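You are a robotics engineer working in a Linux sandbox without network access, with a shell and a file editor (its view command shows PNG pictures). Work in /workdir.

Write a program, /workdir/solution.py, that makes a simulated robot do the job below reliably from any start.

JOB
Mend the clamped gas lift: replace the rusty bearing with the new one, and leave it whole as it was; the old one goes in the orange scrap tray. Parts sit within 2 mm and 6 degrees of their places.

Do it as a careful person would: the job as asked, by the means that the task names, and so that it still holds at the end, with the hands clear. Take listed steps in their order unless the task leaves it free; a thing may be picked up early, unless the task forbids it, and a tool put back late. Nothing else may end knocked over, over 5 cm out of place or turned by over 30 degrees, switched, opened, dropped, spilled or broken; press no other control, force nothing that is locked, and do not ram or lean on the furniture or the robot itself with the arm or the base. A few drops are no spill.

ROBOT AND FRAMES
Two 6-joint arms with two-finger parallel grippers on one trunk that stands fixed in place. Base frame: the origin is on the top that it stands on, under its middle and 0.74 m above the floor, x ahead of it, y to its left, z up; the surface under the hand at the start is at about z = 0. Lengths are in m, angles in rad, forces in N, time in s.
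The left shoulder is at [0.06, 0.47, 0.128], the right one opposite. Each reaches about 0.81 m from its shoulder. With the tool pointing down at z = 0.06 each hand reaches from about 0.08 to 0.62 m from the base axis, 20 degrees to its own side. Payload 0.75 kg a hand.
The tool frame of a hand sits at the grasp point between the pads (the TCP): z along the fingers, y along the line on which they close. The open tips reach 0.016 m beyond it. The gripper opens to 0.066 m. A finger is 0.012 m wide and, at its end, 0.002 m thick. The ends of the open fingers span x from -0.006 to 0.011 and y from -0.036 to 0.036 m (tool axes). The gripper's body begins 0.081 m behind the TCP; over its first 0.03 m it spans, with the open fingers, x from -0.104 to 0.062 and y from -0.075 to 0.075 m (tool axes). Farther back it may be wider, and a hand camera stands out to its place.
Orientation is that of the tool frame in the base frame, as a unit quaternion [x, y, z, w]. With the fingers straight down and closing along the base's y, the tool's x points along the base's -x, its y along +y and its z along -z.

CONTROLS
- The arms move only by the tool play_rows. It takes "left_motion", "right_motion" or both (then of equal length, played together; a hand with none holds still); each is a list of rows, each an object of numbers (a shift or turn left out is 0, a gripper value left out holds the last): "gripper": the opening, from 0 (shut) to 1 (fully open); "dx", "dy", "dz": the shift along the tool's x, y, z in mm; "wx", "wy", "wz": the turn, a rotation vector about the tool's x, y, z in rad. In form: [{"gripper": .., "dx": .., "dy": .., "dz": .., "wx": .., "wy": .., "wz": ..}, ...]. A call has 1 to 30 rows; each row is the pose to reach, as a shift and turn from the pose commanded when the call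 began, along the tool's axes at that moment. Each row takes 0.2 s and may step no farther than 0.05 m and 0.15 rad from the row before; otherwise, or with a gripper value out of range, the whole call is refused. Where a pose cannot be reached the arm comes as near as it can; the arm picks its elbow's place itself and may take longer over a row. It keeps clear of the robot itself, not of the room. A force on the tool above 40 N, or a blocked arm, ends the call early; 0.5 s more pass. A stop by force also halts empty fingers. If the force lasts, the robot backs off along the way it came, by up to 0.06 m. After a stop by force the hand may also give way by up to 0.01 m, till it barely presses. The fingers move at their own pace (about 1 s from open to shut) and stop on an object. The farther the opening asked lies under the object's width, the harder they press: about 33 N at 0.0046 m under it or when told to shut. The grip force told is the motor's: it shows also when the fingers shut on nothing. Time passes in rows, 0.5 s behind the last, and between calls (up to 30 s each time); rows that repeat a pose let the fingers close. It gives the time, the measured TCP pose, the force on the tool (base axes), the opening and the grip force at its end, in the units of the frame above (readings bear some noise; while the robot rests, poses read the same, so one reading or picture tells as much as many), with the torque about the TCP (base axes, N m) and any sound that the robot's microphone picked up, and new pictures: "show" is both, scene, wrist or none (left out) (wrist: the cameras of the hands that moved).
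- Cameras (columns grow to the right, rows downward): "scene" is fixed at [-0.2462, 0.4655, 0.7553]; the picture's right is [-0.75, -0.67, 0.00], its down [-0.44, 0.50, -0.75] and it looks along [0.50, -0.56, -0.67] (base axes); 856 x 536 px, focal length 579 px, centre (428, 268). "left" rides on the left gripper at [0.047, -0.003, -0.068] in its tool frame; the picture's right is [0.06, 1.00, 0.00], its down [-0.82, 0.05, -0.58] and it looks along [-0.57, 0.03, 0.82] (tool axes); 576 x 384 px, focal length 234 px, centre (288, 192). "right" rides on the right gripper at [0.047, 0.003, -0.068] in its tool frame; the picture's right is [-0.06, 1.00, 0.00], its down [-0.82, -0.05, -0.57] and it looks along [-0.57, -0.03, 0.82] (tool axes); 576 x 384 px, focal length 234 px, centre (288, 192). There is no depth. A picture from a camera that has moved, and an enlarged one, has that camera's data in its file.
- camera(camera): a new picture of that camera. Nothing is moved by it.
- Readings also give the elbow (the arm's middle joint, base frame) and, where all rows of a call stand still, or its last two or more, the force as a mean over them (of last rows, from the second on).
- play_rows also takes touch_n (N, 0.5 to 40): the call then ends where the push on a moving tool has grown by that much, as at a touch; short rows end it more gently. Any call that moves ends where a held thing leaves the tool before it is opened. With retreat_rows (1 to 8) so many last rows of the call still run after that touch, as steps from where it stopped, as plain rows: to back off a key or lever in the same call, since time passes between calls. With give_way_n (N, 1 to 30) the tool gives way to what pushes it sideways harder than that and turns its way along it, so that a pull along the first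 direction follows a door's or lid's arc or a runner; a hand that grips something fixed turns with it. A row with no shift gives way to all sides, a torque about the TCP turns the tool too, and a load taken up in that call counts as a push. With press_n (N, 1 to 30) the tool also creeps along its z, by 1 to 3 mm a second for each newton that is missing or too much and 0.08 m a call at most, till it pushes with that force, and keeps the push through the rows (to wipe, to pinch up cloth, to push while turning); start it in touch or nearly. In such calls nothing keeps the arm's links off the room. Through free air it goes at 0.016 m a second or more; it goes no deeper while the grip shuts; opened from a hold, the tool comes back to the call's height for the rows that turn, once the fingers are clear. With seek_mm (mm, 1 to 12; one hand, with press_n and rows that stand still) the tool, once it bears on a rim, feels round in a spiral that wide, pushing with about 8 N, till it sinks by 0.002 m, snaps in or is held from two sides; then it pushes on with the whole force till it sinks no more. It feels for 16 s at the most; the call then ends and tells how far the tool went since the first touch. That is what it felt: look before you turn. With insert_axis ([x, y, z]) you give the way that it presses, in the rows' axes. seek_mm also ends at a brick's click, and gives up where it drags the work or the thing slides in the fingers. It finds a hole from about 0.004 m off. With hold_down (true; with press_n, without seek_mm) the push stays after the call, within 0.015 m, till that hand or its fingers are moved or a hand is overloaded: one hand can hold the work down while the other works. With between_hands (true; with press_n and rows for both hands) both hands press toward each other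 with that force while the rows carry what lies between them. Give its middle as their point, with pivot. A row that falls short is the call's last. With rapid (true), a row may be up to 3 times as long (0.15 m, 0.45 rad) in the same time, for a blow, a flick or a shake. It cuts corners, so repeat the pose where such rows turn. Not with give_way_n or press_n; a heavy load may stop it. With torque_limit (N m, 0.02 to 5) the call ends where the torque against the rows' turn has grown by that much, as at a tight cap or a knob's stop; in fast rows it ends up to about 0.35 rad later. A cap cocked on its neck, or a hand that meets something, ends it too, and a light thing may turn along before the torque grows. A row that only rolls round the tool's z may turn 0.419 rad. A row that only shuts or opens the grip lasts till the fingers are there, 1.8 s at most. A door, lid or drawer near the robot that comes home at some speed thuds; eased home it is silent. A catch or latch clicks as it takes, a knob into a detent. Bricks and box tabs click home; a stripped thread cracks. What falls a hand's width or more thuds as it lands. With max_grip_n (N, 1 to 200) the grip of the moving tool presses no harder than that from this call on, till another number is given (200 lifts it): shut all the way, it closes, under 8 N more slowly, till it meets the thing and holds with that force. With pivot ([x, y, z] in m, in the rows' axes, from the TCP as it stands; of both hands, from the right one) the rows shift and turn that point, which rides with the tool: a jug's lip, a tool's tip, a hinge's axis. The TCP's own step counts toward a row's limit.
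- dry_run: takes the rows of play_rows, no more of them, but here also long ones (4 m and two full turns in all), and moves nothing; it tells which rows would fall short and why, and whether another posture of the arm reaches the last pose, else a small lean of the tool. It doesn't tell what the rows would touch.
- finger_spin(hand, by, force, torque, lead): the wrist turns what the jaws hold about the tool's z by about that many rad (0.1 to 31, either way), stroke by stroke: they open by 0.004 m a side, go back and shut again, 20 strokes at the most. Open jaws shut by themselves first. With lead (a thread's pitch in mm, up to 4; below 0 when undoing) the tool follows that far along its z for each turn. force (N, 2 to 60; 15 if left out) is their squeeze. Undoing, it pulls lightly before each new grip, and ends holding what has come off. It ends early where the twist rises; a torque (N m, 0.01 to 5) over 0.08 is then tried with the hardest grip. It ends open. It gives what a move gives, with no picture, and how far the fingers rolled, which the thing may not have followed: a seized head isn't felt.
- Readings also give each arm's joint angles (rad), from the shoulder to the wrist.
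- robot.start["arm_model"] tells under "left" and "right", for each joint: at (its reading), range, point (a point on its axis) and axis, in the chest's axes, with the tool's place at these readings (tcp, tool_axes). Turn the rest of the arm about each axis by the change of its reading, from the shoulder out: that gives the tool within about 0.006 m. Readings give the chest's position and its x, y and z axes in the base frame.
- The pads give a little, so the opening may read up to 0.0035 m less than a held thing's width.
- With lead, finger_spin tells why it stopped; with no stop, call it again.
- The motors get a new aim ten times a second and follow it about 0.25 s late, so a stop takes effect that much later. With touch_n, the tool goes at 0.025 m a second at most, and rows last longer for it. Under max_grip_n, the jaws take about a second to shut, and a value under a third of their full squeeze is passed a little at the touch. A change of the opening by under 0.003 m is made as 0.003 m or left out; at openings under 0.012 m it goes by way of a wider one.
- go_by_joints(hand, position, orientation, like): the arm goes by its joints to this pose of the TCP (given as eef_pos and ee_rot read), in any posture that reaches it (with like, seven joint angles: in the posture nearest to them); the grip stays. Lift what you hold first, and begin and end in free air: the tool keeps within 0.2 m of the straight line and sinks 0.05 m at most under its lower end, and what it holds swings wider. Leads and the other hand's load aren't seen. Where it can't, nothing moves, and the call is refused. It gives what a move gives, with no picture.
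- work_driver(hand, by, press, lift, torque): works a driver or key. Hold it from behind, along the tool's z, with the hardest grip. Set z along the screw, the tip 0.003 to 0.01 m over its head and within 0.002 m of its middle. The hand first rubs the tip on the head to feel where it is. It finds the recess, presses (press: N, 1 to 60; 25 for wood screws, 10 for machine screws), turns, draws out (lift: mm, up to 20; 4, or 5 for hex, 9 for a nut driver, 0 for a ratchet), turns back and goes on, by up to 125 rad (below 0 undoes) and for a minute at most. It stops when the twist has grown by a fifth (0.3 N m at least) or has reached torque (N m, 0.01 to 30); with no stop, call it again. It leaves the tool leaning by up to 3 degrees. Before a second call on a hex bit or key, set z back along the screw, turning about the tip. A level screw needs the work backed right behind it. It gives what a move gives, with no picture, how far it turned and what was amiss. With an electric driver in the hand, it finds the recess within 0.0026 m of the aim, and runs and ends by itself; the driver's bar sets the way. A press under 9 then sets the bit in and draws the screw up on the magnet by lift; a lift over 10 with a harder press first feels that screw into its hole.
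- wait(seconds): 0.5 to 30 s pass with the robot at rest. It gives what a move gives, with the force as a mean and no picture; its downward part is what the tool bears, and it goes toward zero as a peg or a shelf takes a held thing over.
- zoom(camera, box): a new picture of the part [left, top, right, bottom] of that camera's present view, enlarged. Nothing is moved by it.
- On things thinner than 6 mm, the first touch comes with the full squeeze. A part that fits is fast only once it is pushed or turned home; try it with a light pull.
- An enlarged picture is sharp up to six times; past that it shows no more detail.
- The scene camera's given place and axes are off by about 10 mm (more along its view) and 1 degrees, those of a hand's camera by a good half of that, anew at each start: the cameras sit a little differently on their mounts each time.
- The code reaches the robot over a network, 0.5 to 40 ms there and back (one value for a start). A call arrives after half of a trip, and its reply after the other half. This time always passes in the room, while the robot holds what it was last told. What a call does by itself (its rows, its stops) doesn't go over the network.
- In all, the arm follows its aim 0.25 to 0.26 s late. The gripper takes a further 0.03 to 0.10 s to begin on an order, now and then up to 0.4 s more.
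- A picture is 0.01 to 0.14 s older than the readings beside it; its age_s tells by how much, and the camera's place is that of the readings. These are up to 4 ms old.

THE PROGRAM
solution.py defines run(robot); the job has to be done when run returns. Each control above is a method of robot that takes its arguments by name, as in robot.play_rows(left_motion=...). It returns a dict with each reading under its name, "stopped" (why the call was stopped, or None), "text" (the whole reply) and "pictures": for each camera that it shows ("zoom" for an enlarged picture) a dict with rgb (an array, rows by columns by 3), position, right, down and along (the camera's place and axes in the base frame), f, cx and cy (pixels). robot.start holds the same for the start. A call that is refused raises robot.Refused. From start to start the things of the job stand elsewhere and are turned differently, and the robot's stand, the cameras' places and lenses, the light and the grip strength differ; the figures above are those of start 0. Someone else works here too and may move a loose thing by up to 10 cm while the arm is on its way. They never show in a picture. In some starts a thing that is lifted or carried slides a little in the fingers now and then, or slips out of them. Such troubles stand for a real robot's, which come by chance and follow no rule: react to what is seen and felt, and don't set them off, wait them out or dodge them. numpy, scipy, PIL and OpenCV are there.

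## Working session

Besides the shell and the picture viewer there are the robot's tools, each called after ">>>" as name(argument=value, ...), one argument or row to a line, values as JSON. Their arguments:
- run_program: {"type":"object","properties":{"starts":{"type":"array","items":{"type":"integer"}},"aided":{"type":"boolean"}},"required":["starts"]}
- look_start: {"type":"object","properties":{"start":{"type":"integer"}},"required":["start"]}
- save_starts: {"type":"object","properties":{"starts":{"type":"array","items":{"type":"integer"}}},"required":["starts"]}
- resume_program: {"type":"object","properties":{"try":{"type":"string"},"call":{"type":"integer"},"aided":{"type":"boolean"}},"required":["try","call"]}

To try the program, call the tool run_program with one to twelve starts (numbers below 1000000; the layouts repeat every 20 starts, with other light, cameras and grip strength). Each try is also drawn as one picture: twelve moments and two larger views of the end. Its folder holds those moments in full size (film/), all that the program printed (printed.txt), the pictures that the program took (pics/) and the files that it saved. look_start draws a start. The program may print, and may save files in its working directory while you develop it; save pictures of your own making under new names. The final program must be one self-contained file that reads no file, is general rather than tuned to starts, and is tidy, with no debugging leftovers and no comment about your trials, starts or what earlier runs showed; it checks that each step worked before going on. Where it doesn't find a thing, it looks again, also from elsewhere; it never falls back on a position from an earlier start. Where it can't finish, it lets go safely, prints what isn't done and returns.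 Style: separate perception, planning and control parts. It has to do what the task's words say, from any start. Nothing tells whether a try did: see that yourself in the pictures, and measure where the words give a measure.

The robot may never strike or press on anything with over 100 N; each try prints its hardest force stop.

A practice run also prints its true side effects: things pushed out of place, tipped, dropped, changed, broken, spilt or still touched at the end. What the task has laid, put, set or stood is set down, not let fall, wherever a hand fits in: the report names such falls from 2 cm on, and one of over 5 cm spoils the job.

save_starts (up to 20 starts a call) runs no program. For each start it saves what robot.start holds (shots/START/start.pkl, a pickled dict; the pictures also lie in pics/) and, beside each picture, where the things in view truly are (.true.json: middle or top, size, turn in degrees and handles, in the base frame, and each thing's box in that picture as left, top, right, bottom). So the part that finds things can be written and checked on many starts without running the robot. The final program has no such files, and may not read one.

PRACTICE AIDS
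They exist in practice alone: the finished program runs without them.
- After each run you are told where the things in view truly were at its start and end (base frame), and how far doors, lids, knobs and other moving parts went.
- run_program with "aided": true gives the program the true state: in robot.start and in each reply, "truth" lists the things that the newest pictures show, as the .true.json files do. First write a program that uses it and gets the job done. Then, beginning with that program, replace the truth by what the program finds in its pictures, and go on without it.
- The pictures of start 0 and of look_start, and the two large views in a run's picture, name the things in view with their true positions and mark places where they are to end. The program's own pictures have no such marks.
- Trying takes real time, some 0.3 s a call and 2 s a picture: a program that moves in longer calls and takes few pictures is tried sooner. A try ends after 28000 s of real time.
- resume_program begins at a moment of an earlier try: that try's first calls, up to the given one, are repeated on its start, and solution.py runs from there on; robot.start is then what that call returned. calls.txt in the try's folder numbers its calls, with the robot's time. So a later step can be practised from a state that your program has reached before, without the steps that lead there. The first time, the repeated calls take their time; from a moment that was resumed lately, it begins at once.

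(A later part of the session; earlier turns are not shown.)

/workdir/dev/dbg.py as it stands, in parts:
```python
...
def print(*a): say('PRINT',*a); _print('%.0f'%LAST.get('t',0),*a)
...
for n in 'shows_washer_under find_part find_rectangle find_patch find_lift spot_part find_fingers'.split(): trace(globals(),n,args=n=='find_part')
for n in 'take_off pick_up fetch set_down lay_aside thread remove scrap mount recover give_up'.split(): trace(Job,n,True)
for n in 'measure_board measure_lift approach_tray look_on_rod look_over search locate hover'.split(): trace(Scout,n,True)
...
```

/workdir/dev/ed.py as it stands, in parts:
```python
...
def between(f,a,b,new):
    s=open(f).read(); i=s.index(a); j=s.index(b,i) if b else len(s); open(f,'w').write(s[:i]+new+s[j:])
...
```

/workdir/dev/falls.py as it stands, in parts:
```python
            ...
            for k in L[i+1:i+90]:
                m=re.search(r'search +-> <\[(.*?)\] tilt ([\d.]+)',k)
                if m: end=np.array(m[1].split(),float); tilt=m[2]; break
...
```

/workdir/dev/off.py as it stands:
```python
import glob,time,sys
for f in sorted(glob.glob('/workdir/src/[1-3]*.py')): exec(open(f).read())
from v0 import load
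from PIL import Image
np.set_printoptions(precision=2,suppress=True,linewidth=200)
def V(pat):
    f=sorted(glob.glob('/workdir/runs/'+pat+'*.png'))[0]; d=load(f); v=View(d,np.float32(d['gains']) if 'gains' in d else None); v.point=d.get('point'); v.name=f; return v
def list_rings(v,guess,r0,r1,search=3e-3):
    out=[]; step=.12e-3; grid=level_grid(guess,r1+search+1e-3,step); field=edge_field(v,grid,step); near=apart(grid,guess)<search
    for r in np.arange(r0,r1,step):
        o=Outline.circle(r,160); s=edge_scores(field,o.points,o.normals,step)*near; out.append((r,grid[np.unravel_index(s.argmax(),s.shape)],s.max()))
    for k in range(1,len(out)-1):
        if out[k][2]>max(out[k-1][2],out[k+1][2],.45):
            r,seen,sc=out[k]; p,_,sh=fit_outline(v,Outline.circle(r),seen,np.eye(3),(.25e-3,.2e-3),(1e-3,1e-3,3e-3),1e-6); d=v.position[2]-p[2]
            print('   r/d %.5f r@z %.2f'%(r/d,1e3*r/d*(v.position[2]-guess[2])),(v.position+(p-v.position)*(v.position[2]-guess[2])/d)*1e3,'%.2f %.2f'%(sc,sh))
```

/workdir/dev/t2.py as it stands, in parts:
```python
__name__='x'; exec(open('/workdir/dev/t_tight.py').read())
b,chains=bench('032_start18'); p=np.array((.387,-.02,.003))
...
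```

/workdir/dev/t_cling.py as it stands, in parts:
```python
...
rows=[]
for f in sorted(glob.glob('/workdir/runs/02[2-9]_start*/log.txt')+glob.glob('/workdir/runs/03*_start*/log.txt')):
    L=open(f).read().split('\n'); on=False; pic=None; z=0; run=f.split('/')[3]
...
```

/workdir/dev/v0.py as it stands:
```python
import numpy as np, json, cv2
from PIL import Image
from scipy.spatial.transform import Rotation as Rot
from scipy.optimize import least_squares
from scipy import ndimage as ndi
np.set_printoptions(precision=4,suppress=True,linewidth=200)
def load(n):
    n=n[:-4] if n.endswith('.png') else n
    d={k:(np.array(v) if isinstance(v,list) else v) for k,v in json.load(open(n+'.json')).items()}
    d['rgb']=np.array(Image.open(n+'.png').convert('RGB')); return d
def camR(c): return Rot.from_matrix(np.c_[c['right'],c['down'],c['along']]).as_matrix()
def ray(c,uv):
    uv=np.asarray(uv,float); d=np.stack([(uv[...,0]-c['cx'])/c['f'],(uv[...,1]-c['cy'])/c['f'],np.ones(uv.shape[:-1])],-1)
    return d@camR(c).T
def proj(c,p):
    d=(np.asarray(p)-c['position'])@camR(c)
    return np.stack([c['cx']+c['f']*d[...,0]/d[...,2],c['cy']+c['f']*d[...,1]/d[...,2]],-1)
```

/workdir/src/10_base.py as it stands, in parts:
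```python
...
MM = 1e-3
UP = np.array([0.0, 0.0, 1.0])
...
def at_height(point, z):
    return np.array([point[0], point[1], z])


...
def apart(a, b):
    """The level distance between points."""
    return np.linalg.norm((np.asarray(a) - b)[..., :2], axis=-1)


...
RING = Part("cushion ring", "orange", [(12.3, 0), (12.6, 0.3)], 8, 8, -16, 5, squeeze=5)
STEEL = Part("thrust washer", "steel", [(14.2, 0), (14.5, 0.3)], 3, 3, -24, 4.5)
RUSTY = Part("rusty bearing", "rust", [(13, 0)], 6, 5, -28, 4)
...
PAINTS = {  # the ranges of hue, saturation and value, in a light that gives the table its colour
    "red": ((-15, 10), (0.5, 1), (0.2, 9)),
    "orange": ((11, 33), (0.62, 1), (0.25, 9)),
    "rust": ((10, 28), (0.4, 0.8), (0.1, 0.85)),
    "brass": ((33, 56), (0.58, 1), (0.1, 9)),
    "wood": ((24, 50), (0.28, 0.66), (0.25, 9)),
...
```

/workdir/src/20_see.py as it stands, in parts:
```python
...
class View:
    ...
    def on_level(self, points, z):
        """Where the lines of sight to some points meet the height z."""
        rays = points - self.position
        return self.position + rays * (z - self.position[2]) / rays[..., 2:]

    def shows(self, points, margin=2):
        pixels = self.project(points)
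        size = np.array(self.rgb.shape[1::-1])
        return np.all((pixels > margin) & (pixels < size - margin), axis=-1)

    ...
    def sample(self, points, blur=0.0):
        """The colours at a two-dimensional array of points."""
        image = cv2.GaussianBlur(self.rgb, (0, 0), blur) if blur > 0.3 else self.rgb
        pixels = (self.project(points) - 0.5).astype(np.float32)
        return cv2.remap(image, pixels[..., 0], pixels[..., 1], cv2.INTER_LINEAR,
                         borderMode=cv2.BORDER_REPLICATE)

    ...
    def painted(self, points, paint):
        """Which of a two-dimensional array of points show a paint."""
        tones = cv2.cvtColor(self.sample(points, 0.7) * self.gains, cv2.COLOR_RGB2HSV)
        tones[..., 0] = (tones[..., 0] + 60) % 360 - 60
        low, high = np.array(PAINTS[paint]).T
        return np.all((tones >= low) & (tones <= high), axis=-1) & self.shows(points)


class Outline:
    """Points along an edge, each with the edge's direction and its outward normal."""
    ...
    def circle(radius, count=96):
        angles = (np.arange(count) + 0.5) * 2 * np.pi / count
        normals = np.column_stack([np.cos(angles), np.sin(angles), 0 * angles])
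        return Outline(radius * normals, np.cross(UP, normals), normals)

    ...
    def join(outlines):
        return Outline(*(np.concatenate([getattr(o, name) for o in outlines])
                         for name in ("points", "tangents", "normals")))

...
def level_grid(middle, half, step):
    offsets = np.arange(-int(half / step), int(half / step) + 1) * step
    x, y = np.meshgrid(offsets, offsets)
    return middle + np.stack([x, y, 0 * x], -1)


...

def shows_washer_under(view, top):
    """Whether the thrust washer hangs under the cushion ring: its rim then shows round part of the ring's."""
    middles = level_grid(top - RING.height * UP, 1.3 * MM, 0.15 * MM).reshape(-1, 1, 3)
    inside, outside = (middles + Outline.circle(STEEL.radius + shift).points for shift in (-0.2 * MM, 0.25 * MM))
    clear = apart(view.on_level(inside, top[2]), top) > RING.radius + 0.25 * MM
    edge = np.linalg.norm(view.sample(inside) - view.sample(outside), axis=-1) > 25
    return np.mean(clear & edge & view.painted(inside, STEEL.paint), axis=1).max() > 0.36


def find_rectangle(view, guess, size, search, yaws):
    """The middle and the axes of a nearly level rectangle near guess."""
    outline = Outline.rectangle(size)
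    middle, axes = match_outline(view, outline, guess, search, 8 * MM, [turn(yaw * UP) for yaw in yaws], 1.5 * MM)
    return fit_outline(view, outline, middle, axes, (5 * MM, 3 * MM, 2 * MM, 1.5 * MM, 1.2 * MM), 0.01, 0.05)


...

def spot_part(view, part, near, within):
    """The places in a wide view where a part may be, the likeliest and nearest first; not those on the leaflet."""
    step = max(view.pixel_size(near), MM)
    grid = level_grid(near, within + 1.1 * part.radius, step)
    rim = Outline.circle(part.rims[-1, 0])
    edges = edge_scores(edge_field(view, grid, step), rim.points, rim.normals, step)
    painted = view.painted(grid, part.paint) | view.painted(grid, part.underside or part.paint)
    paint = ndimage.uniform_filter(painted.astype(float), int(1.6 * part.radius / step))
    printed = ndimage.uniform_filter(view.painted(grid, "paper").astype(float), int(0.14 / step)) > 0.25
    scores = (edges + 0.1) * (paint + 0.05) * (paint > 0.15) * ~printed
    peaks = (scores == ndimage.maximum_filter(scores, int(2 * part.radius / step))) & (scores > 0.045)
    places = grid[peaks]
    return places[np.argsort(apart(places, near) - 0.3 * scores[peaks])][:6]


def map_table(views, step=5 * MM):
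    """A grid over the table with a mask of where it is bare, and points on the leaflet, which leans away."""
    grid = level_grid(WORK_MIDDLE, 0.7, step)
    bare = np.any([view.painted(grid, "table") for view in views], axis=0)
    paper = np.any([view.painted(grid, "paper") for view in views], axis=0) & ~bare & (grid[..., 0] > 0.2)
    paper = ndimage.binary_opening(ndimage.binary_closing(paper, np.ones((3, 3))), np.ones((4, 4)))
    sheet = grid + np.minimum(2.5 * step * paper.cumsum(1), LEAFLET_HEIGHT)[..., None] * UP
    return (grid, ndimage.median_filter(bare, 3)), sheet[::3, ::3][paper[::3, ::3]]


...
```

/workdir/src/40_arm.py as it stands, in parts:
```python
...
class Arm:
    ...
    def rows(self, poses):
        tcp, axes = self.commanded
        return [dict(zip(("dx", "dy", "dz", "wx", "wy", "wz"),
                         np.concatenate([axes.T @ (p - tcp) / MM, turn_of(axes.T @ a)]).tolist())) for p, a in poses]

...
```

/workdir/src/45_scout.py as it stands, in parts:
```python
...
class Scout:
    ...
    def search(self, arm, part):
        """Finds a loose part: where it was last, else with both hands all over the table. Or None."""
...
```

View /workdir/m.png

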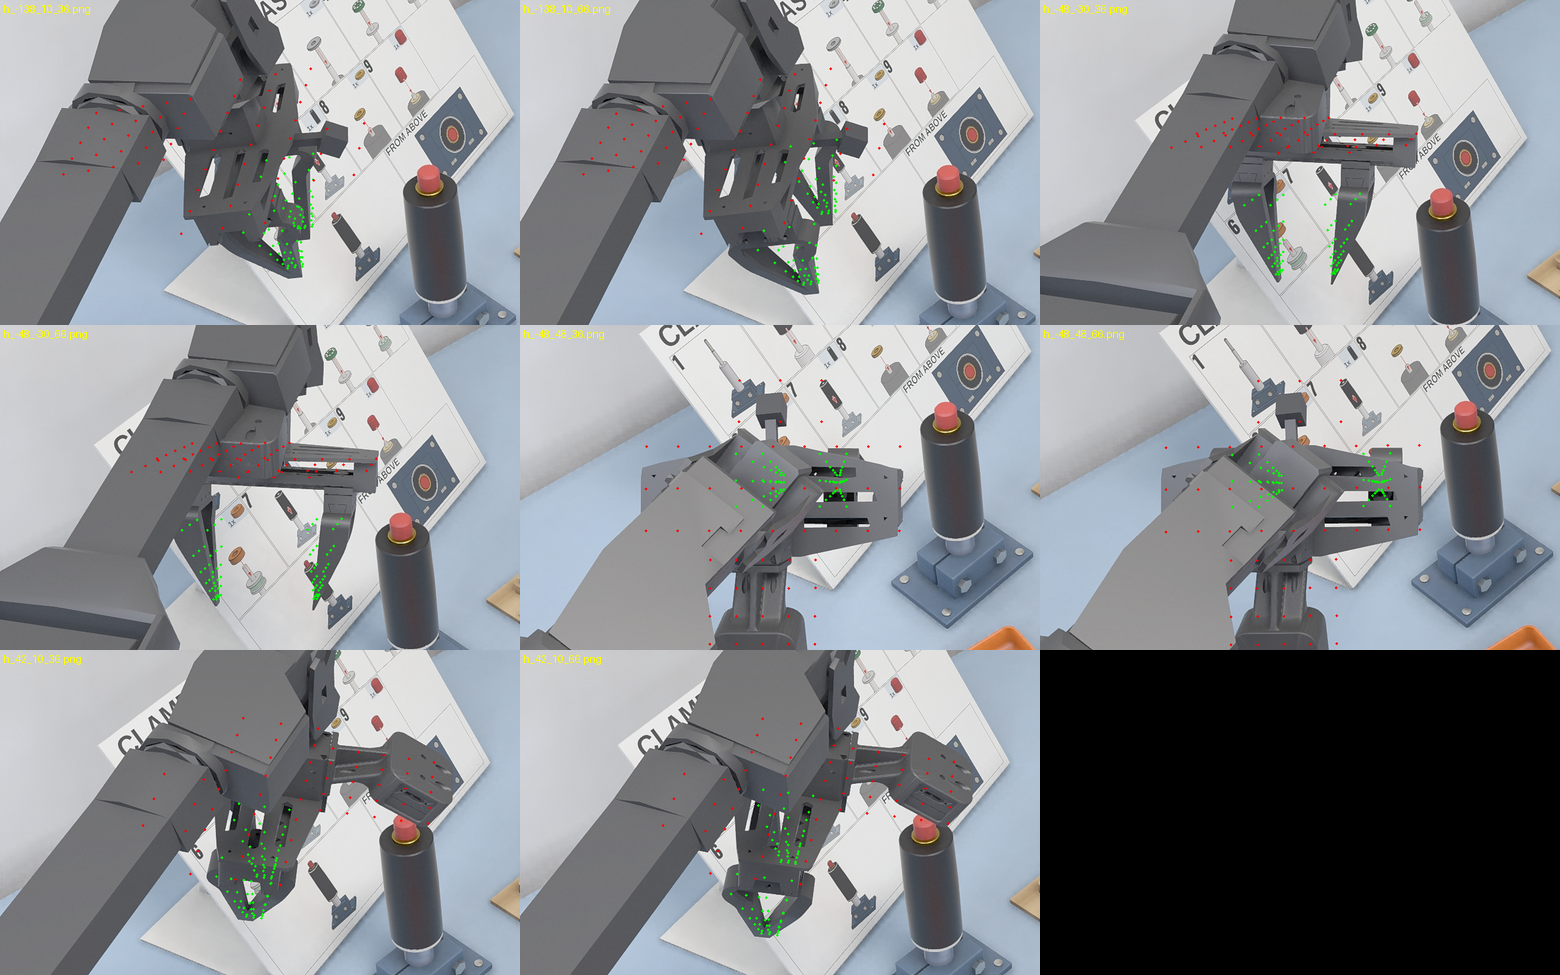

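```bash
cd /workdir; cat dev/cling.py; python3 dev/cling.py 2>&1 | tail -20; grep -n "T rusty\|T thrust\|TAKE_OFF\|PRINT\|grip \|SET_DOWN\|set_down\|!!" runs/032_start13/log.txt | sed -n '/TAKE_OFF right thrust/,$p' | head -30 | cut -c1-160
```

```text
import glob,re,sys
for f in sorted(glob.glob('/workdir/runs/0[12]*_start*/log.txt')):
    L=open(f).read().split('\n'); on=False; ev=[]; grip=None
    for l in L:
        if 'TAKE_OFF' in l: on='cushion' in l
        if re.search('LAY_ASIDE|RECOVER|SET_DOWN',l) and on and not ev: on=False
        if on:
            m=re.search(r'T thrust washer \[(.*?)\]',l)
            if m and float(m[1].split(',')[2])>.185: ev.append(m[1].split(',')[2])
            if ' grip ' in l and not ev: grip=' '.join(l.split()[3:])
            if 'shows_washer' in l and ev: ev.append(l.split()[-1])
    if ev: print(f.split('/')[3],grip,ev[:8])
017_start2 23.2 33.0 at [248.2 -52.2 180.6] [' 0.211', ' 0.211', ' 0.204']
022_start14 22.5 9.8 at [198. -0.8 189.5] [' 0.216', ' 0.242']
025_start10 24.4 5.5 at [304.7 -12.8 181.4] [' 0.215']
028_start0 23.0 3.2 at [254.6 39.6 179.8] [' 0.198', ' 0.198', 'False']
215: 246.0 #168    TAKE_OFF right thrust washer
223: 270.5 #183           T thrust washer [0.3, 0.0, 0.182] tilt 2
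224: 270.5 #183     grip 25.8 33.0 at [295.7   0.4 174.6]
225: 273.6 #184           T thrust washer [0.3, 0.001, 0.221] tilt 2
226: 273.6 #185           T thrust washer [0.3, 0.0, 0.171] tilt 2
227: 273.6 #185           T thrust washer [0.3, 0.0, 0.221] tilt 2
228: 273.6 #185           T rusty bearing [0.3, 0.0, 0.216] tilt 2
231: 273.6 #185     check_grip right -> [ 4.3 -0.1 -3.4]
233: 280.0 #187          T thrust washer [0.486, -0.429, 0.254] tilt 2
234: 280.0 #187          T rusty bearing [0.485, -0.429, 0.248] tilt 2
235: 280.0 #187    SET_DOWN right [ 480.  -430.    -2.2] az25/30 az25/30
236: 282.9 #188           T thrust washer [0.3, 0.0, 0.171] tilt 2
237: 282.9 #188           T thrust washer [0.488, -0.434, 0.019] tilt 2
238: 282.9 #188           T rusty bearing [0.488, -0.434, 0.013] tilt 2
240: 284.5 #189           T thrust washer [0.486, -0.435, 0.013] tilt 2
241: 284.5 #189           T rusty bearing [0.486, -0.435, 0.008] tilt 2
242: 285.8 #190           T thrust washer [0.3, 0.0, 0.171] tilt 2
243: 285.8 #190           T thrust washer [0.487, -0.435, 0.011] tilt 2
244: 285.8 #190           T rusty bearing [0.487, -0.435, 0.005] tilt 2
245: 287.1 #191           T thrust washer [0.488, -0.434, 0.009] tilt 2
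246: 287.1 #191           T rusty bearing [0.488, -0.434, 0.004] tilt 1
247: 288.9 #192           T thrust washer [0.3, 0.0, 0.171] tilt 2
248: 288.9 #192           T thrust washer [0.489, -0.434, 0.009] tilt 0
249: 288.9 #192           T rusty bearing [0.489, -0.435, 0.004] tilt 0
250: 291.0 #193           T thrust washer [0.49, -0.434, 0.009] tilt 0
251: 291.0 #193           T rusty bearing [0.49, -0.435, 0.004] tilt 0
253: 292.1 #194           T thrust washer [0.3, 0.0, 0.171] tilt 2
256: 295.0 #197    set_down  -> <[ 484.7 -429.9    8.5] tilt 0.0 sh 1.00>
260: 295.0 #197    TAKE_OFF left rusty bearing
265: 305.4 #201  PRINT Trying to put the rusty bearing into the tray: it isn't where it should be
```

```bash
cd /workdir; cat > dev/cling2.py <<'E'
import glob,re,collections
import numpy as np
Z={'retaining cap':.207,'brass washer':.196,'outer tube':.133,'cushion ring':.187,'thrust washer':.182,'rusty bearing':.177}
order=list(Z); n=collections.Counter()
for f in sorted(glob.glob('/workdir/runs/0[0-9]*_start*/log.txt')):
    L=open(f).read().split('\n'); cur=None; ev=[]; grip=None; seen=set()
    for l in L:
        m=re.search(r'TAKE_OFF \w+ ([a-z ]+)',l)
        if m or re.search('MOUNT|RECOVER|THREAD',l):
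            if ev: print(f.split('/')[3],cur,'|',grip,ev[:4])
            cur=m and m[1].strip(); ev=[]; grip=None
            if cur in Z: n[cur]+=1
        if cur in Z:
            if ' grip ' in l and not grip: grip=' '.join(l.split()[3:5])
            m=re.search(r'T ([a-z ]+) \[(.*?)\]',l)
            if m and grip and (m[1] in order[order.index(cur)+1:] or m[1]=='thrust washer' and cur=='rusty bearing'):
                p=np.array(m[2].split(','),float)
                if p[2]>Z[m[1]]+.008: ev.append((m[1],p[2]))
print(n)
E
python3 dev/cling2.py; R=runs/032_start13; sed -n 229,256p $R/log.txt | grep pic
```

```text
017_start2 cushion ring | 23.2 33.0 [('thrust washer', np.float64(0.211)), ('thrust washer', np.float64(0.211)), ('thrust washer', np.float64(0.204))]
022_start14 cushion ring | 22.5 9.8 [('thrust washer', np.float64(0.216)), ('thrust washer', np.float64(0.242))]
025_start10 cushion ring | 24.4 5.5 [('thrust washer', np.float64(0.215))]
028_start0 cushion ring | 23.0 3.2 [('thrust washer', np.float64(0.198)), ('thrust washer', np.float64(0.198))]
032_start13 thrust washer | 25.8 33.0 [('rusty bearing', np.float64(0.216)), ('rusty bearing', np.float64(0.248))]
Counter({'retaining cap': 99, 'brass washer': 91, 'cushion ring': 90, 'outer tube': 88, 'thrust washer': 79, 'rusty bearing': 61})
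 273.6 #185     pic 47 at [296.8  -0.3 213.6]
 295.0 #197     pic 48 at [ 482.  -431.2   33.2]
```

```bash
cd /workdir; cat > dev/cling3.py <<'E'
import glob,re,sys
import numpy as np
name,under,z0=sys.argv[1],sys.argv[2],float(sys.argv[3]); rows=[]
for f in sorted(glob.glob('/workdir/runs/0[0-9]*_start*/log.txt')):
    L=open(f).read().split('\n')
    for i,l in enumerate(L):
        if re.search(r'TAKE_OFF \w+ '+name,l):
            g=c=None; cl=False; top=None
            for k in L[i+1:i+70]:
                if re.search('TAKE_OFF|RECOVER|MOUNT',k): break
                m=re.search(r' grip (\S+) (\S+) at \[(.*?)\]',k)
                if m and g is None: g=(float(m[1]),float(m[2]))
                m=re.search(r'check_grip.*\[(.*?)\]',k)
                if m and c is None: c=np.array(m[1].split(),float)
                m=re.search(r'T '+under+r' \[(.*?)\]',k)
                if m and g and float(m[1].split(',')[2])>z0: cl=True
            if g and c is not None: rows.append((round(c[0]*.5-c[2]*.866,1),round(c[0]*.866+c[2]*.5,1),c[1],g,cl,f.split('/')[3]))
rows.sort(key=lambda r:-r[0]); print(len(rows),'depth quantiles',np.percentile([r[0] for r in rows],[0,10,50,90,100]),'fwd',np.percentile([r[1] for r in rows],[0,10,50,90,100]),'width',np.percentile([r[3][0] for r in rows],[0,10,50,90,100]))
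for k,r in enumerate(rows):
    if r[4] or k<3: print(k,*r)
E
python3 dev/cling3.py 'cushion' 'thrust washer' .19; python3 dev/cling3.py thrust 'rusty bearing' .186;  python3 dev/cling3.py rusty 'thrust washer' .18
```

```text
78 depth quantiles [-0.7   3.67  4.7   5.5   9.  ] fwd [0.2  0.7  1.45 2.43 3.4 ] width [22.1 22.7 23.9 24.4 24.8]
0 9.0 3.4 0.1 (23.8, 32.9) False 020_start3
1 6.7 2.7 -0.1 (23.8, 33.6) False 020_start3
2 6.4 1.1 -0.1 (23.8, 33.3) False 015_start3
21 5.1 1.2 0.3 (23.0, 3.2) True 028_start0
27 4.9 1.1 0.1 (22.5, 9.8) True 022_start14
42 4.6 1.6 -0.4 (23.2, 33.0) True 017_start2
64 3.9 2.3 0.1 (24.4, 5.5) True 025_start10
70 depth quantiles [2.7  3.48 4.2  5.1  5.8 ] fwd [0.3  0.99 1.7  2.7  4.5 ] width [25.5 25.7 27.5 27.8 28. ]
0 5.8 1.0 0.2 (25.8, 33.0) False 021_start1
1 5.8 1.5 0.1 (27.6, 33.2) False 021_start8
2 5.6 1.3 -0.2 (27.9, 33.6) False 015_start2
9 5.1 2.0 -0.1 (25.8, 33.0) True 032_start13
60 depth quantiles [0.3  2.68 3.95 4.71 7.4 ] fwd [-0.2   0.4   1.45  2.7   3.5 ] width [23.4 23.6 23.8 24.5 24.9]
0 7.4 3.5 -0.1 (24.3, 33.4) False 031_start13
1 5.7 1.2 0.1 (24.1, 20.9) False 021_start15
2 5.7 3.5 -0.1 (23.7, 33.4) False 026_start38
```

```bash
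cd /workdir; grep -n "tray isn't" runs/032_start3/log.txt; n=$(grep -n "tray isn't" runs/032_start3/log.txt | head -1 | cut -d: -f1); sed -n "$((n-22)),$((n+2))p" runs/032_start3/log.txt | cut -c1-170; grep "T orange" runs/032_start3/log.txt | cut -c1-100
```

```text
330: 385.0 #261  PRINT Trying to put the rusty bearing into the tray: the tray isn't where it was
 371.8 #250           T rusty bearing [0.307, 0.077, 0.004] tilt 0
 371.8 #250           T orange scrap tray [0.311, 0.179, 0.014] tilt 0
 371.8 #250     grip 24.8 33.0 at [300.8  76.6  -0.1]
 373.9 #251           T rusty bearing [0.302, 0.083, 0.019] tilt 1
 373.9 #251           T orange scrap tray [0.31, 0.181, 0.014] tilt 0
 373.9 #251    pick_up  -> 
 373.9 #251   APPROACH_TRAY left
 373.9 #251    find_patch  -> <[303.1 168.6  22.4] tilt 0.0 sh 0.91>
 377.7 #252          T rusty bearing [0.236, 0.248, 0.244] tilt 1
 377.7 #253    pic 55 at [235.9 254.3 240.9]
 377.7 #253    find_patch  -> <[290.6 180.6  22.4] tilt 0.0 sh 0.85>
 377.7 #254    best_stance left [290.6 180.6   2.6] 0.035 -> 0.052 az-71/30
 380.1 #255          T rusty bearing [0.287, 0.184, 0.244] tilt 1
 382.5 #256          T rusty bearing [0.29, 0.187, 0.069] tilt 1
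 382.5 #257    pic 56 at [284.4 187.9  65.7]
 382.5 #257    find_patch  -> <[306.9 177.2  22.4] tilt 0.0 sh 0.89>
 383.8 #258          T rusty bearing [0.306, 0.184, 0.068] tilt 1
 383.8 #259    pic 57 at [300.5 185.3  64.5]
 383.8 #259    find_patch  -> <[306.5 178.3  22.4] tilt 0.0 sh 0.87>
 385.0 #260          T rusty bearing [0.307, 0.185, 0.068] tilt 1
 385.0 #261    pic 58 at [301.1 185.7  64.4]
 385.0 #261    find_patch  -> <[306.5 178.3  22.4] tilt 0.0 sh 0.87>
 385.0 #261  PRINT Trying to put the rusty bearing into the tray: the tray isn't where it was
 385.0 #261  RECOVER rusty bearing
 385.0 #261   LAY_ASIDE left
   5.4 #2        T orange scrap tray [0.316, 0.17, 0.014] tilt 0
 336.1 #220         T orange scrap tray [0.316, 0.171, 0.014] tilt 0
 359.6 #240           T orange scrap tray [0.316, 0.172, 0.014] tilt 0
 369.0 #248           T orange scrap tray [0.316, 0.173, 0.014] tilt 0
 371.8 #250           T orange scrap tray [0.311, 0.179, 0.014] tilt 0
 373.9 #251           T orange scrap tray [0.31, 0.181, 0.014] tilt 0
 448.8 #303          T orange scrap tray [0.311, 0.18, 0.014] tilt 0
 452.1 #305          T orange scrap tray [0.31, 0.179, 0.014] tilt 0
 453.2 #306          T orange scrap tray [0.311, 0.179, 0.014] tilt 0
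 454.9 #307          T orange scrap tray [0.31, 0.18, 0.014] tilt 0
```

```bash
cd /workdir; cp -r src old/src_v6; python3 - <<'E'
import sys; sys.path.insert(0,'/workdir/dev'); from ed import *
sub(S,'''def spot_part(view, part, near, within):''','''def leaflet_mask(grid, paper, bare):
    """Which grid points show the leaflet or what is drawn on it, from those that show paper and bare table."""
    step = apart(grid[0, 0], grid[0, 1])
    paper = (paper & ~bare & (grid[..., 0] > 0.2)).astype(np.uint8)
    for operation, size in ((cv2.MORPH_CLOSE, 5 * MM), (cv2.MORPH_OPEN, 25 * MM)):
        paper = cv2.morphologyEx(paper, operation, np.ones((1 + 2 * round(size / step / 2),) * 2))
    if paper.any():
        cv2.fillConvexPoly(paper, cv2.convexHull(cv2.findNonZero(paper)), 1)
    return (paper > 0) & (ndimage.uniform_filter(bare.astype(float), int(0.05 / step)) < 0.4)


def spot_part(view, part, near, within):''')
sub(S,'''    printed = ndimage.uniform_filter(view.painted(grid, "paper").astype(float), int(0.14 / step)) > 0.25
''','''    printed = leaflet_mask(grid, view.painted(grid, "paper"), view.painted(grid, "table"))
''')
between(S,'''    bare = np.any([view.painted(grid, "table")''','''    sheet = grid''','''    paper, bare = (np.any([view.painted(grid, paint) for view in views], axis=0) for paint in ("paper", "table"))
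    paper = leaflet_mask(grid, paper, bare)
''')
E
cat > dev/t_hull.py <<'E'
exec(open('/workdir/dev/off.py').read())
import re,random
rows=[]
for f in sorted(glob.glob('/workdir/runs/03[0-2]_start*/log.txt')+glob.glob('/workdir/runs/02[5-8]_start*/log.txt')):
    L=open(f).read().split('\n'); run=f.split('/')[3]
    for i,l in enumerate(L):
        m=re.search(r'LOCATE \w+ ([a-z ]+) \[(.*?)\] 0.250',l)
        if m: rows.append((run,next(int(re.search(r'pic (\d+)',k)[1]) for k in L[i+1:i+30] if ' pic ' in k),np.array(m[2].split(),float)*MM))
random.seed(int(sys.argv[1])); random.shuffle(rows); tiles=[]
for run,pic,near in rows:
    v=V(f'{run}/{pic:03d}'); g=level_grid(at_height(near,.005),.265,1.1e-3); m=leaflet_mask(g,v.painted(g,'paper'),v.painted(g,'table'))
    if m.mean()<.02: continue
    im=(v.sample(g)*v.shows(g)[...,None]).astype('u1').copy(); cv2.drawContours(im,cv2.findContours(m.astype('u1'),cv2.RETR_LIST,1)[0],-1,(255,0,255),2); tiles.append(cv2.resize(im,(260,260),interpolation=cv2.INTER_AREA))
    if len(tiles)==24: break
Image.fromarray(np.vstack([np.hstack(tiles[i:i+6]) for i in range(0,24,6)])).save('/workdir/m.png')
E
cd dev; python3 t_hull.py 1
```

```text
(no output)
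```

View /workdir/m.png

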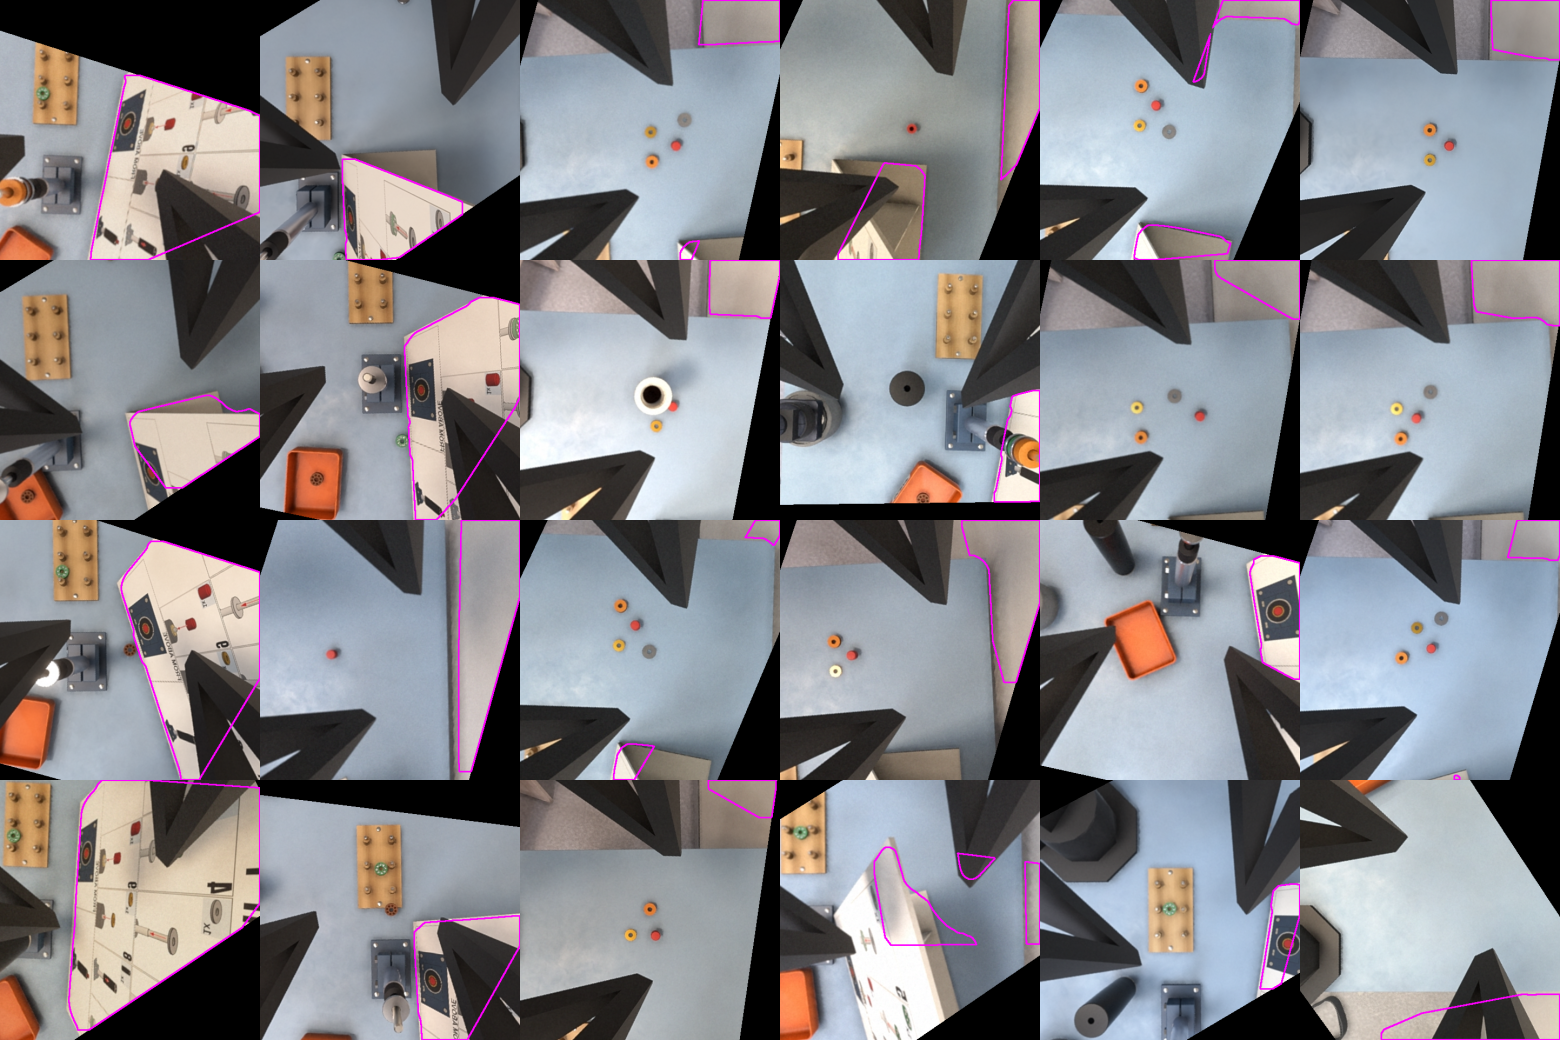

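```bash
cd /workdir/dev; cat > t3.py <<'E'
exec(open('/workdir/dev/off.py').read())
import random
fs=glob.glob('/workdir/runs/0[23]*_start*/*locate*.png')+glob.glob('/workdir/runs/0[23]*_start*/0[01]?_.png'); random.seed(0); random.shuffle(fs); out=[]
for f in fs[:700]:
    v=V(f[len('/workdir/runs/'):-4]); sat=v.rgb.min(-1)>236
    if sat.mean()>.03:
        t=cv2.cvtColor(v.rgb*v.gains,cv2.COLOR_RGB2HSV)[sat]; lo,hi=np.array(PAINTS['table']).T
        out.append((round(float(sat.mean()),2),round(float(np.all((t>=lo)&(t<=hi),1).mean()),2),np.median(t,0).round(2).tolist(),f[14:]))
out.sort(key=lambda r:-r[1]); print(len(out))
for r in out[:10]+out[-3:]: print(*r)
E
python3 t3.py
```

```text
47
0.1 1.0 [199.19000244140625, 0.09000000357627869, 0.9200000166893005] 029_start7/483_locate_outer.png
0.18 1.0 [213.36000061035156, 0.10999999940395355, 0.7900000214576721] 032_start13/167_locate_rusty.png
0.07 1.0 [214.63999938964844, 0.10000000149011612, 0.9100000262260437] 030_start12/526_locate_outer.png
0.04 0.99 [216.69000244140625, 0.09000000357627869, 0.8299999833106995] 031_start9/087_locate_rusty.png
0.04 0.99 [220.63999938964844, 0.10000000149011612, 0.8600000143051147] 031_start9/084_locate_rusty.png
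0.37 0.93 [216.8000030517578, 0.10000000149011612, 0.7900000214576721] 032_start13/188_locate_rusty.png
0.04 0.92 [214.63999938964844, 0.10000000149011612, 0.9100000262260437] 030_start12/515_locate_outer.png
0.11 0.88 [206.77000427246094, 0.10000000149011612, 0.8999999761581421] 032_start3/299_locate_thrust.png
0.07 0.84 [212.2899932861328, 0.09000000357627869, 0.8899999856948853] 030_start12/632_locate_outer.png
0.11 0.82 [214.63999938964844, 0.10000000149011612, 0.9100000262260437] 030_start12/186_locate_outer.png
0.03 0.0 [153.64999389648438, 0.05000000074505806, 0.8199999928474426] 030_start12/331_locate_outer.png
0.08 0.0 [114.81999969482422, 0.019999999552965164, 0.8799999952316284] 029_start7/505_locate_outer.png
0.04 0.0 [64.94000244140625, 0.029999999329447746, 0.8700000047683716] 030_start7/062_locate_brass.png
```

```bash
cd /workdir; python3 - <<'E'
import sys; sys.path.insert(0,'/workdir/dev'); from ed import *
sub(S,'''        """Which of a two-dimensional array of points show a paint."""
        tones = cv2.cvtColor(self.sample(points, 0.7) * self.gains, cv2.COLOR_RGB2HSV)
''','''        """Which of a two-dimensional array of points show a paint; glare counts as white."""
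        colours = self.sample(points, 0.7)
        glare = colours.min(-1, keepdims=True) > 230
        tones = cv2.cvtColor(colours * np.where(glare, 1 / np.maximum(colours, 1), self.gains), cv2.COLOR_RGB2HSV)
''')
sub(S,'''        tones = cv2.cvtColor(colours * np.where(glare, 1 / np.maximum(colours, 1), self.gains), cv2.COLOR_RGB2HSV)
''','''        tones = cv2.cvtColor(np.where(glare, np.float32(1), colours * self.gains), cv2.COLOR_RGB2HSV)
''')
between(S,'def shows_washer_under','def find_rectangle','''def shows_washer_under(view, part, top):
    """Whether a thrust washer hangs under a narrower part: its rim then shows round some of the part's."""
    middles = level_grid(top - part.height * UP, 1.3 * MM, 0.15 * MM).reshape(-1, 1, 3)
    inside, outside = (middles + Outline.circle(STEEL.radius + shift).points for shift in (-0.2 * MM, 0.25 * MM))
    clear = apart(view.on_level(inside, top[2]), top) > part.radius + 0.25 * MM
    edge = np.linalg.norm(view.sample(inside) - view.sample(outside), axis=-1) > 25
    return np.mean(clear & edge & view.painted(inside, STEEL.paint), axis=1).max() > 0.36


''')
E
cat > dev/t_under.py <<'E'
exec(open('/workdir/dev/off.py').read())
import re,inspect
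src=open('/workdir/src/20_see.py').read(); i=src.index('def shows_washer_under'); exec(src[i:src.index('def find_rectangle')].replace(' > 0.36',''))
for part in (RUSTY,RING):
  rows=[]
  for f in sorted(glob.glob('/workdir/runs/02[1-9]_start*/log.txt')+glob.glob('/workdir/runs/03*_start*/log.txt')):
    L=open(f).read().split('\n'); run=f.split('/')[3]
    for i,l in enumerate(L):
        if 'check_grip' in l and part.name in L[i-1] and '-> <' in L[i-1]:
            top=np.array(re.search(r'-> <\[(.*?)\]',L[i-1])[1].split(),float)*MM
            pic=next(int(re.search(r'pic (\d+)',k)[1]) for k in L[i::-1] if ' pic ' in k); v=V(f'{run}/{pic:03d}')
            if 'take_off' in v.name: rows.append((round(float(shows_washer_under(v,part,top)),2),run,pic))
  rows.sort(reverse=True); print(part.name,len(rows),rows[:8])
E
cd dev; python3 t_under.py; python3 t_hull.py 1
```

```text
rusty bearing 23 [(0.21, '025_start15', 46), (0.2, '031_start13', 49), (0.2, '026_start44', 46), (0.19, '026_start33', 61), (0.19, '025_start11', 46), (0.18, '032_start17', 47), (0.18, '026_start45', 45), (0.18, '025_start6', 48)]
cushion ring 64 [(0.66, '025_start10', 39), (0.41, '028_start0', 48), (0.31, '032_start3', 41), (0.31, '026_start47', 40), (0.3, '032_start3', 43), (0.25, '025_start1', 39), (0.24, '026_start47', 42), (0.22, '027_start33', 44)]
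```

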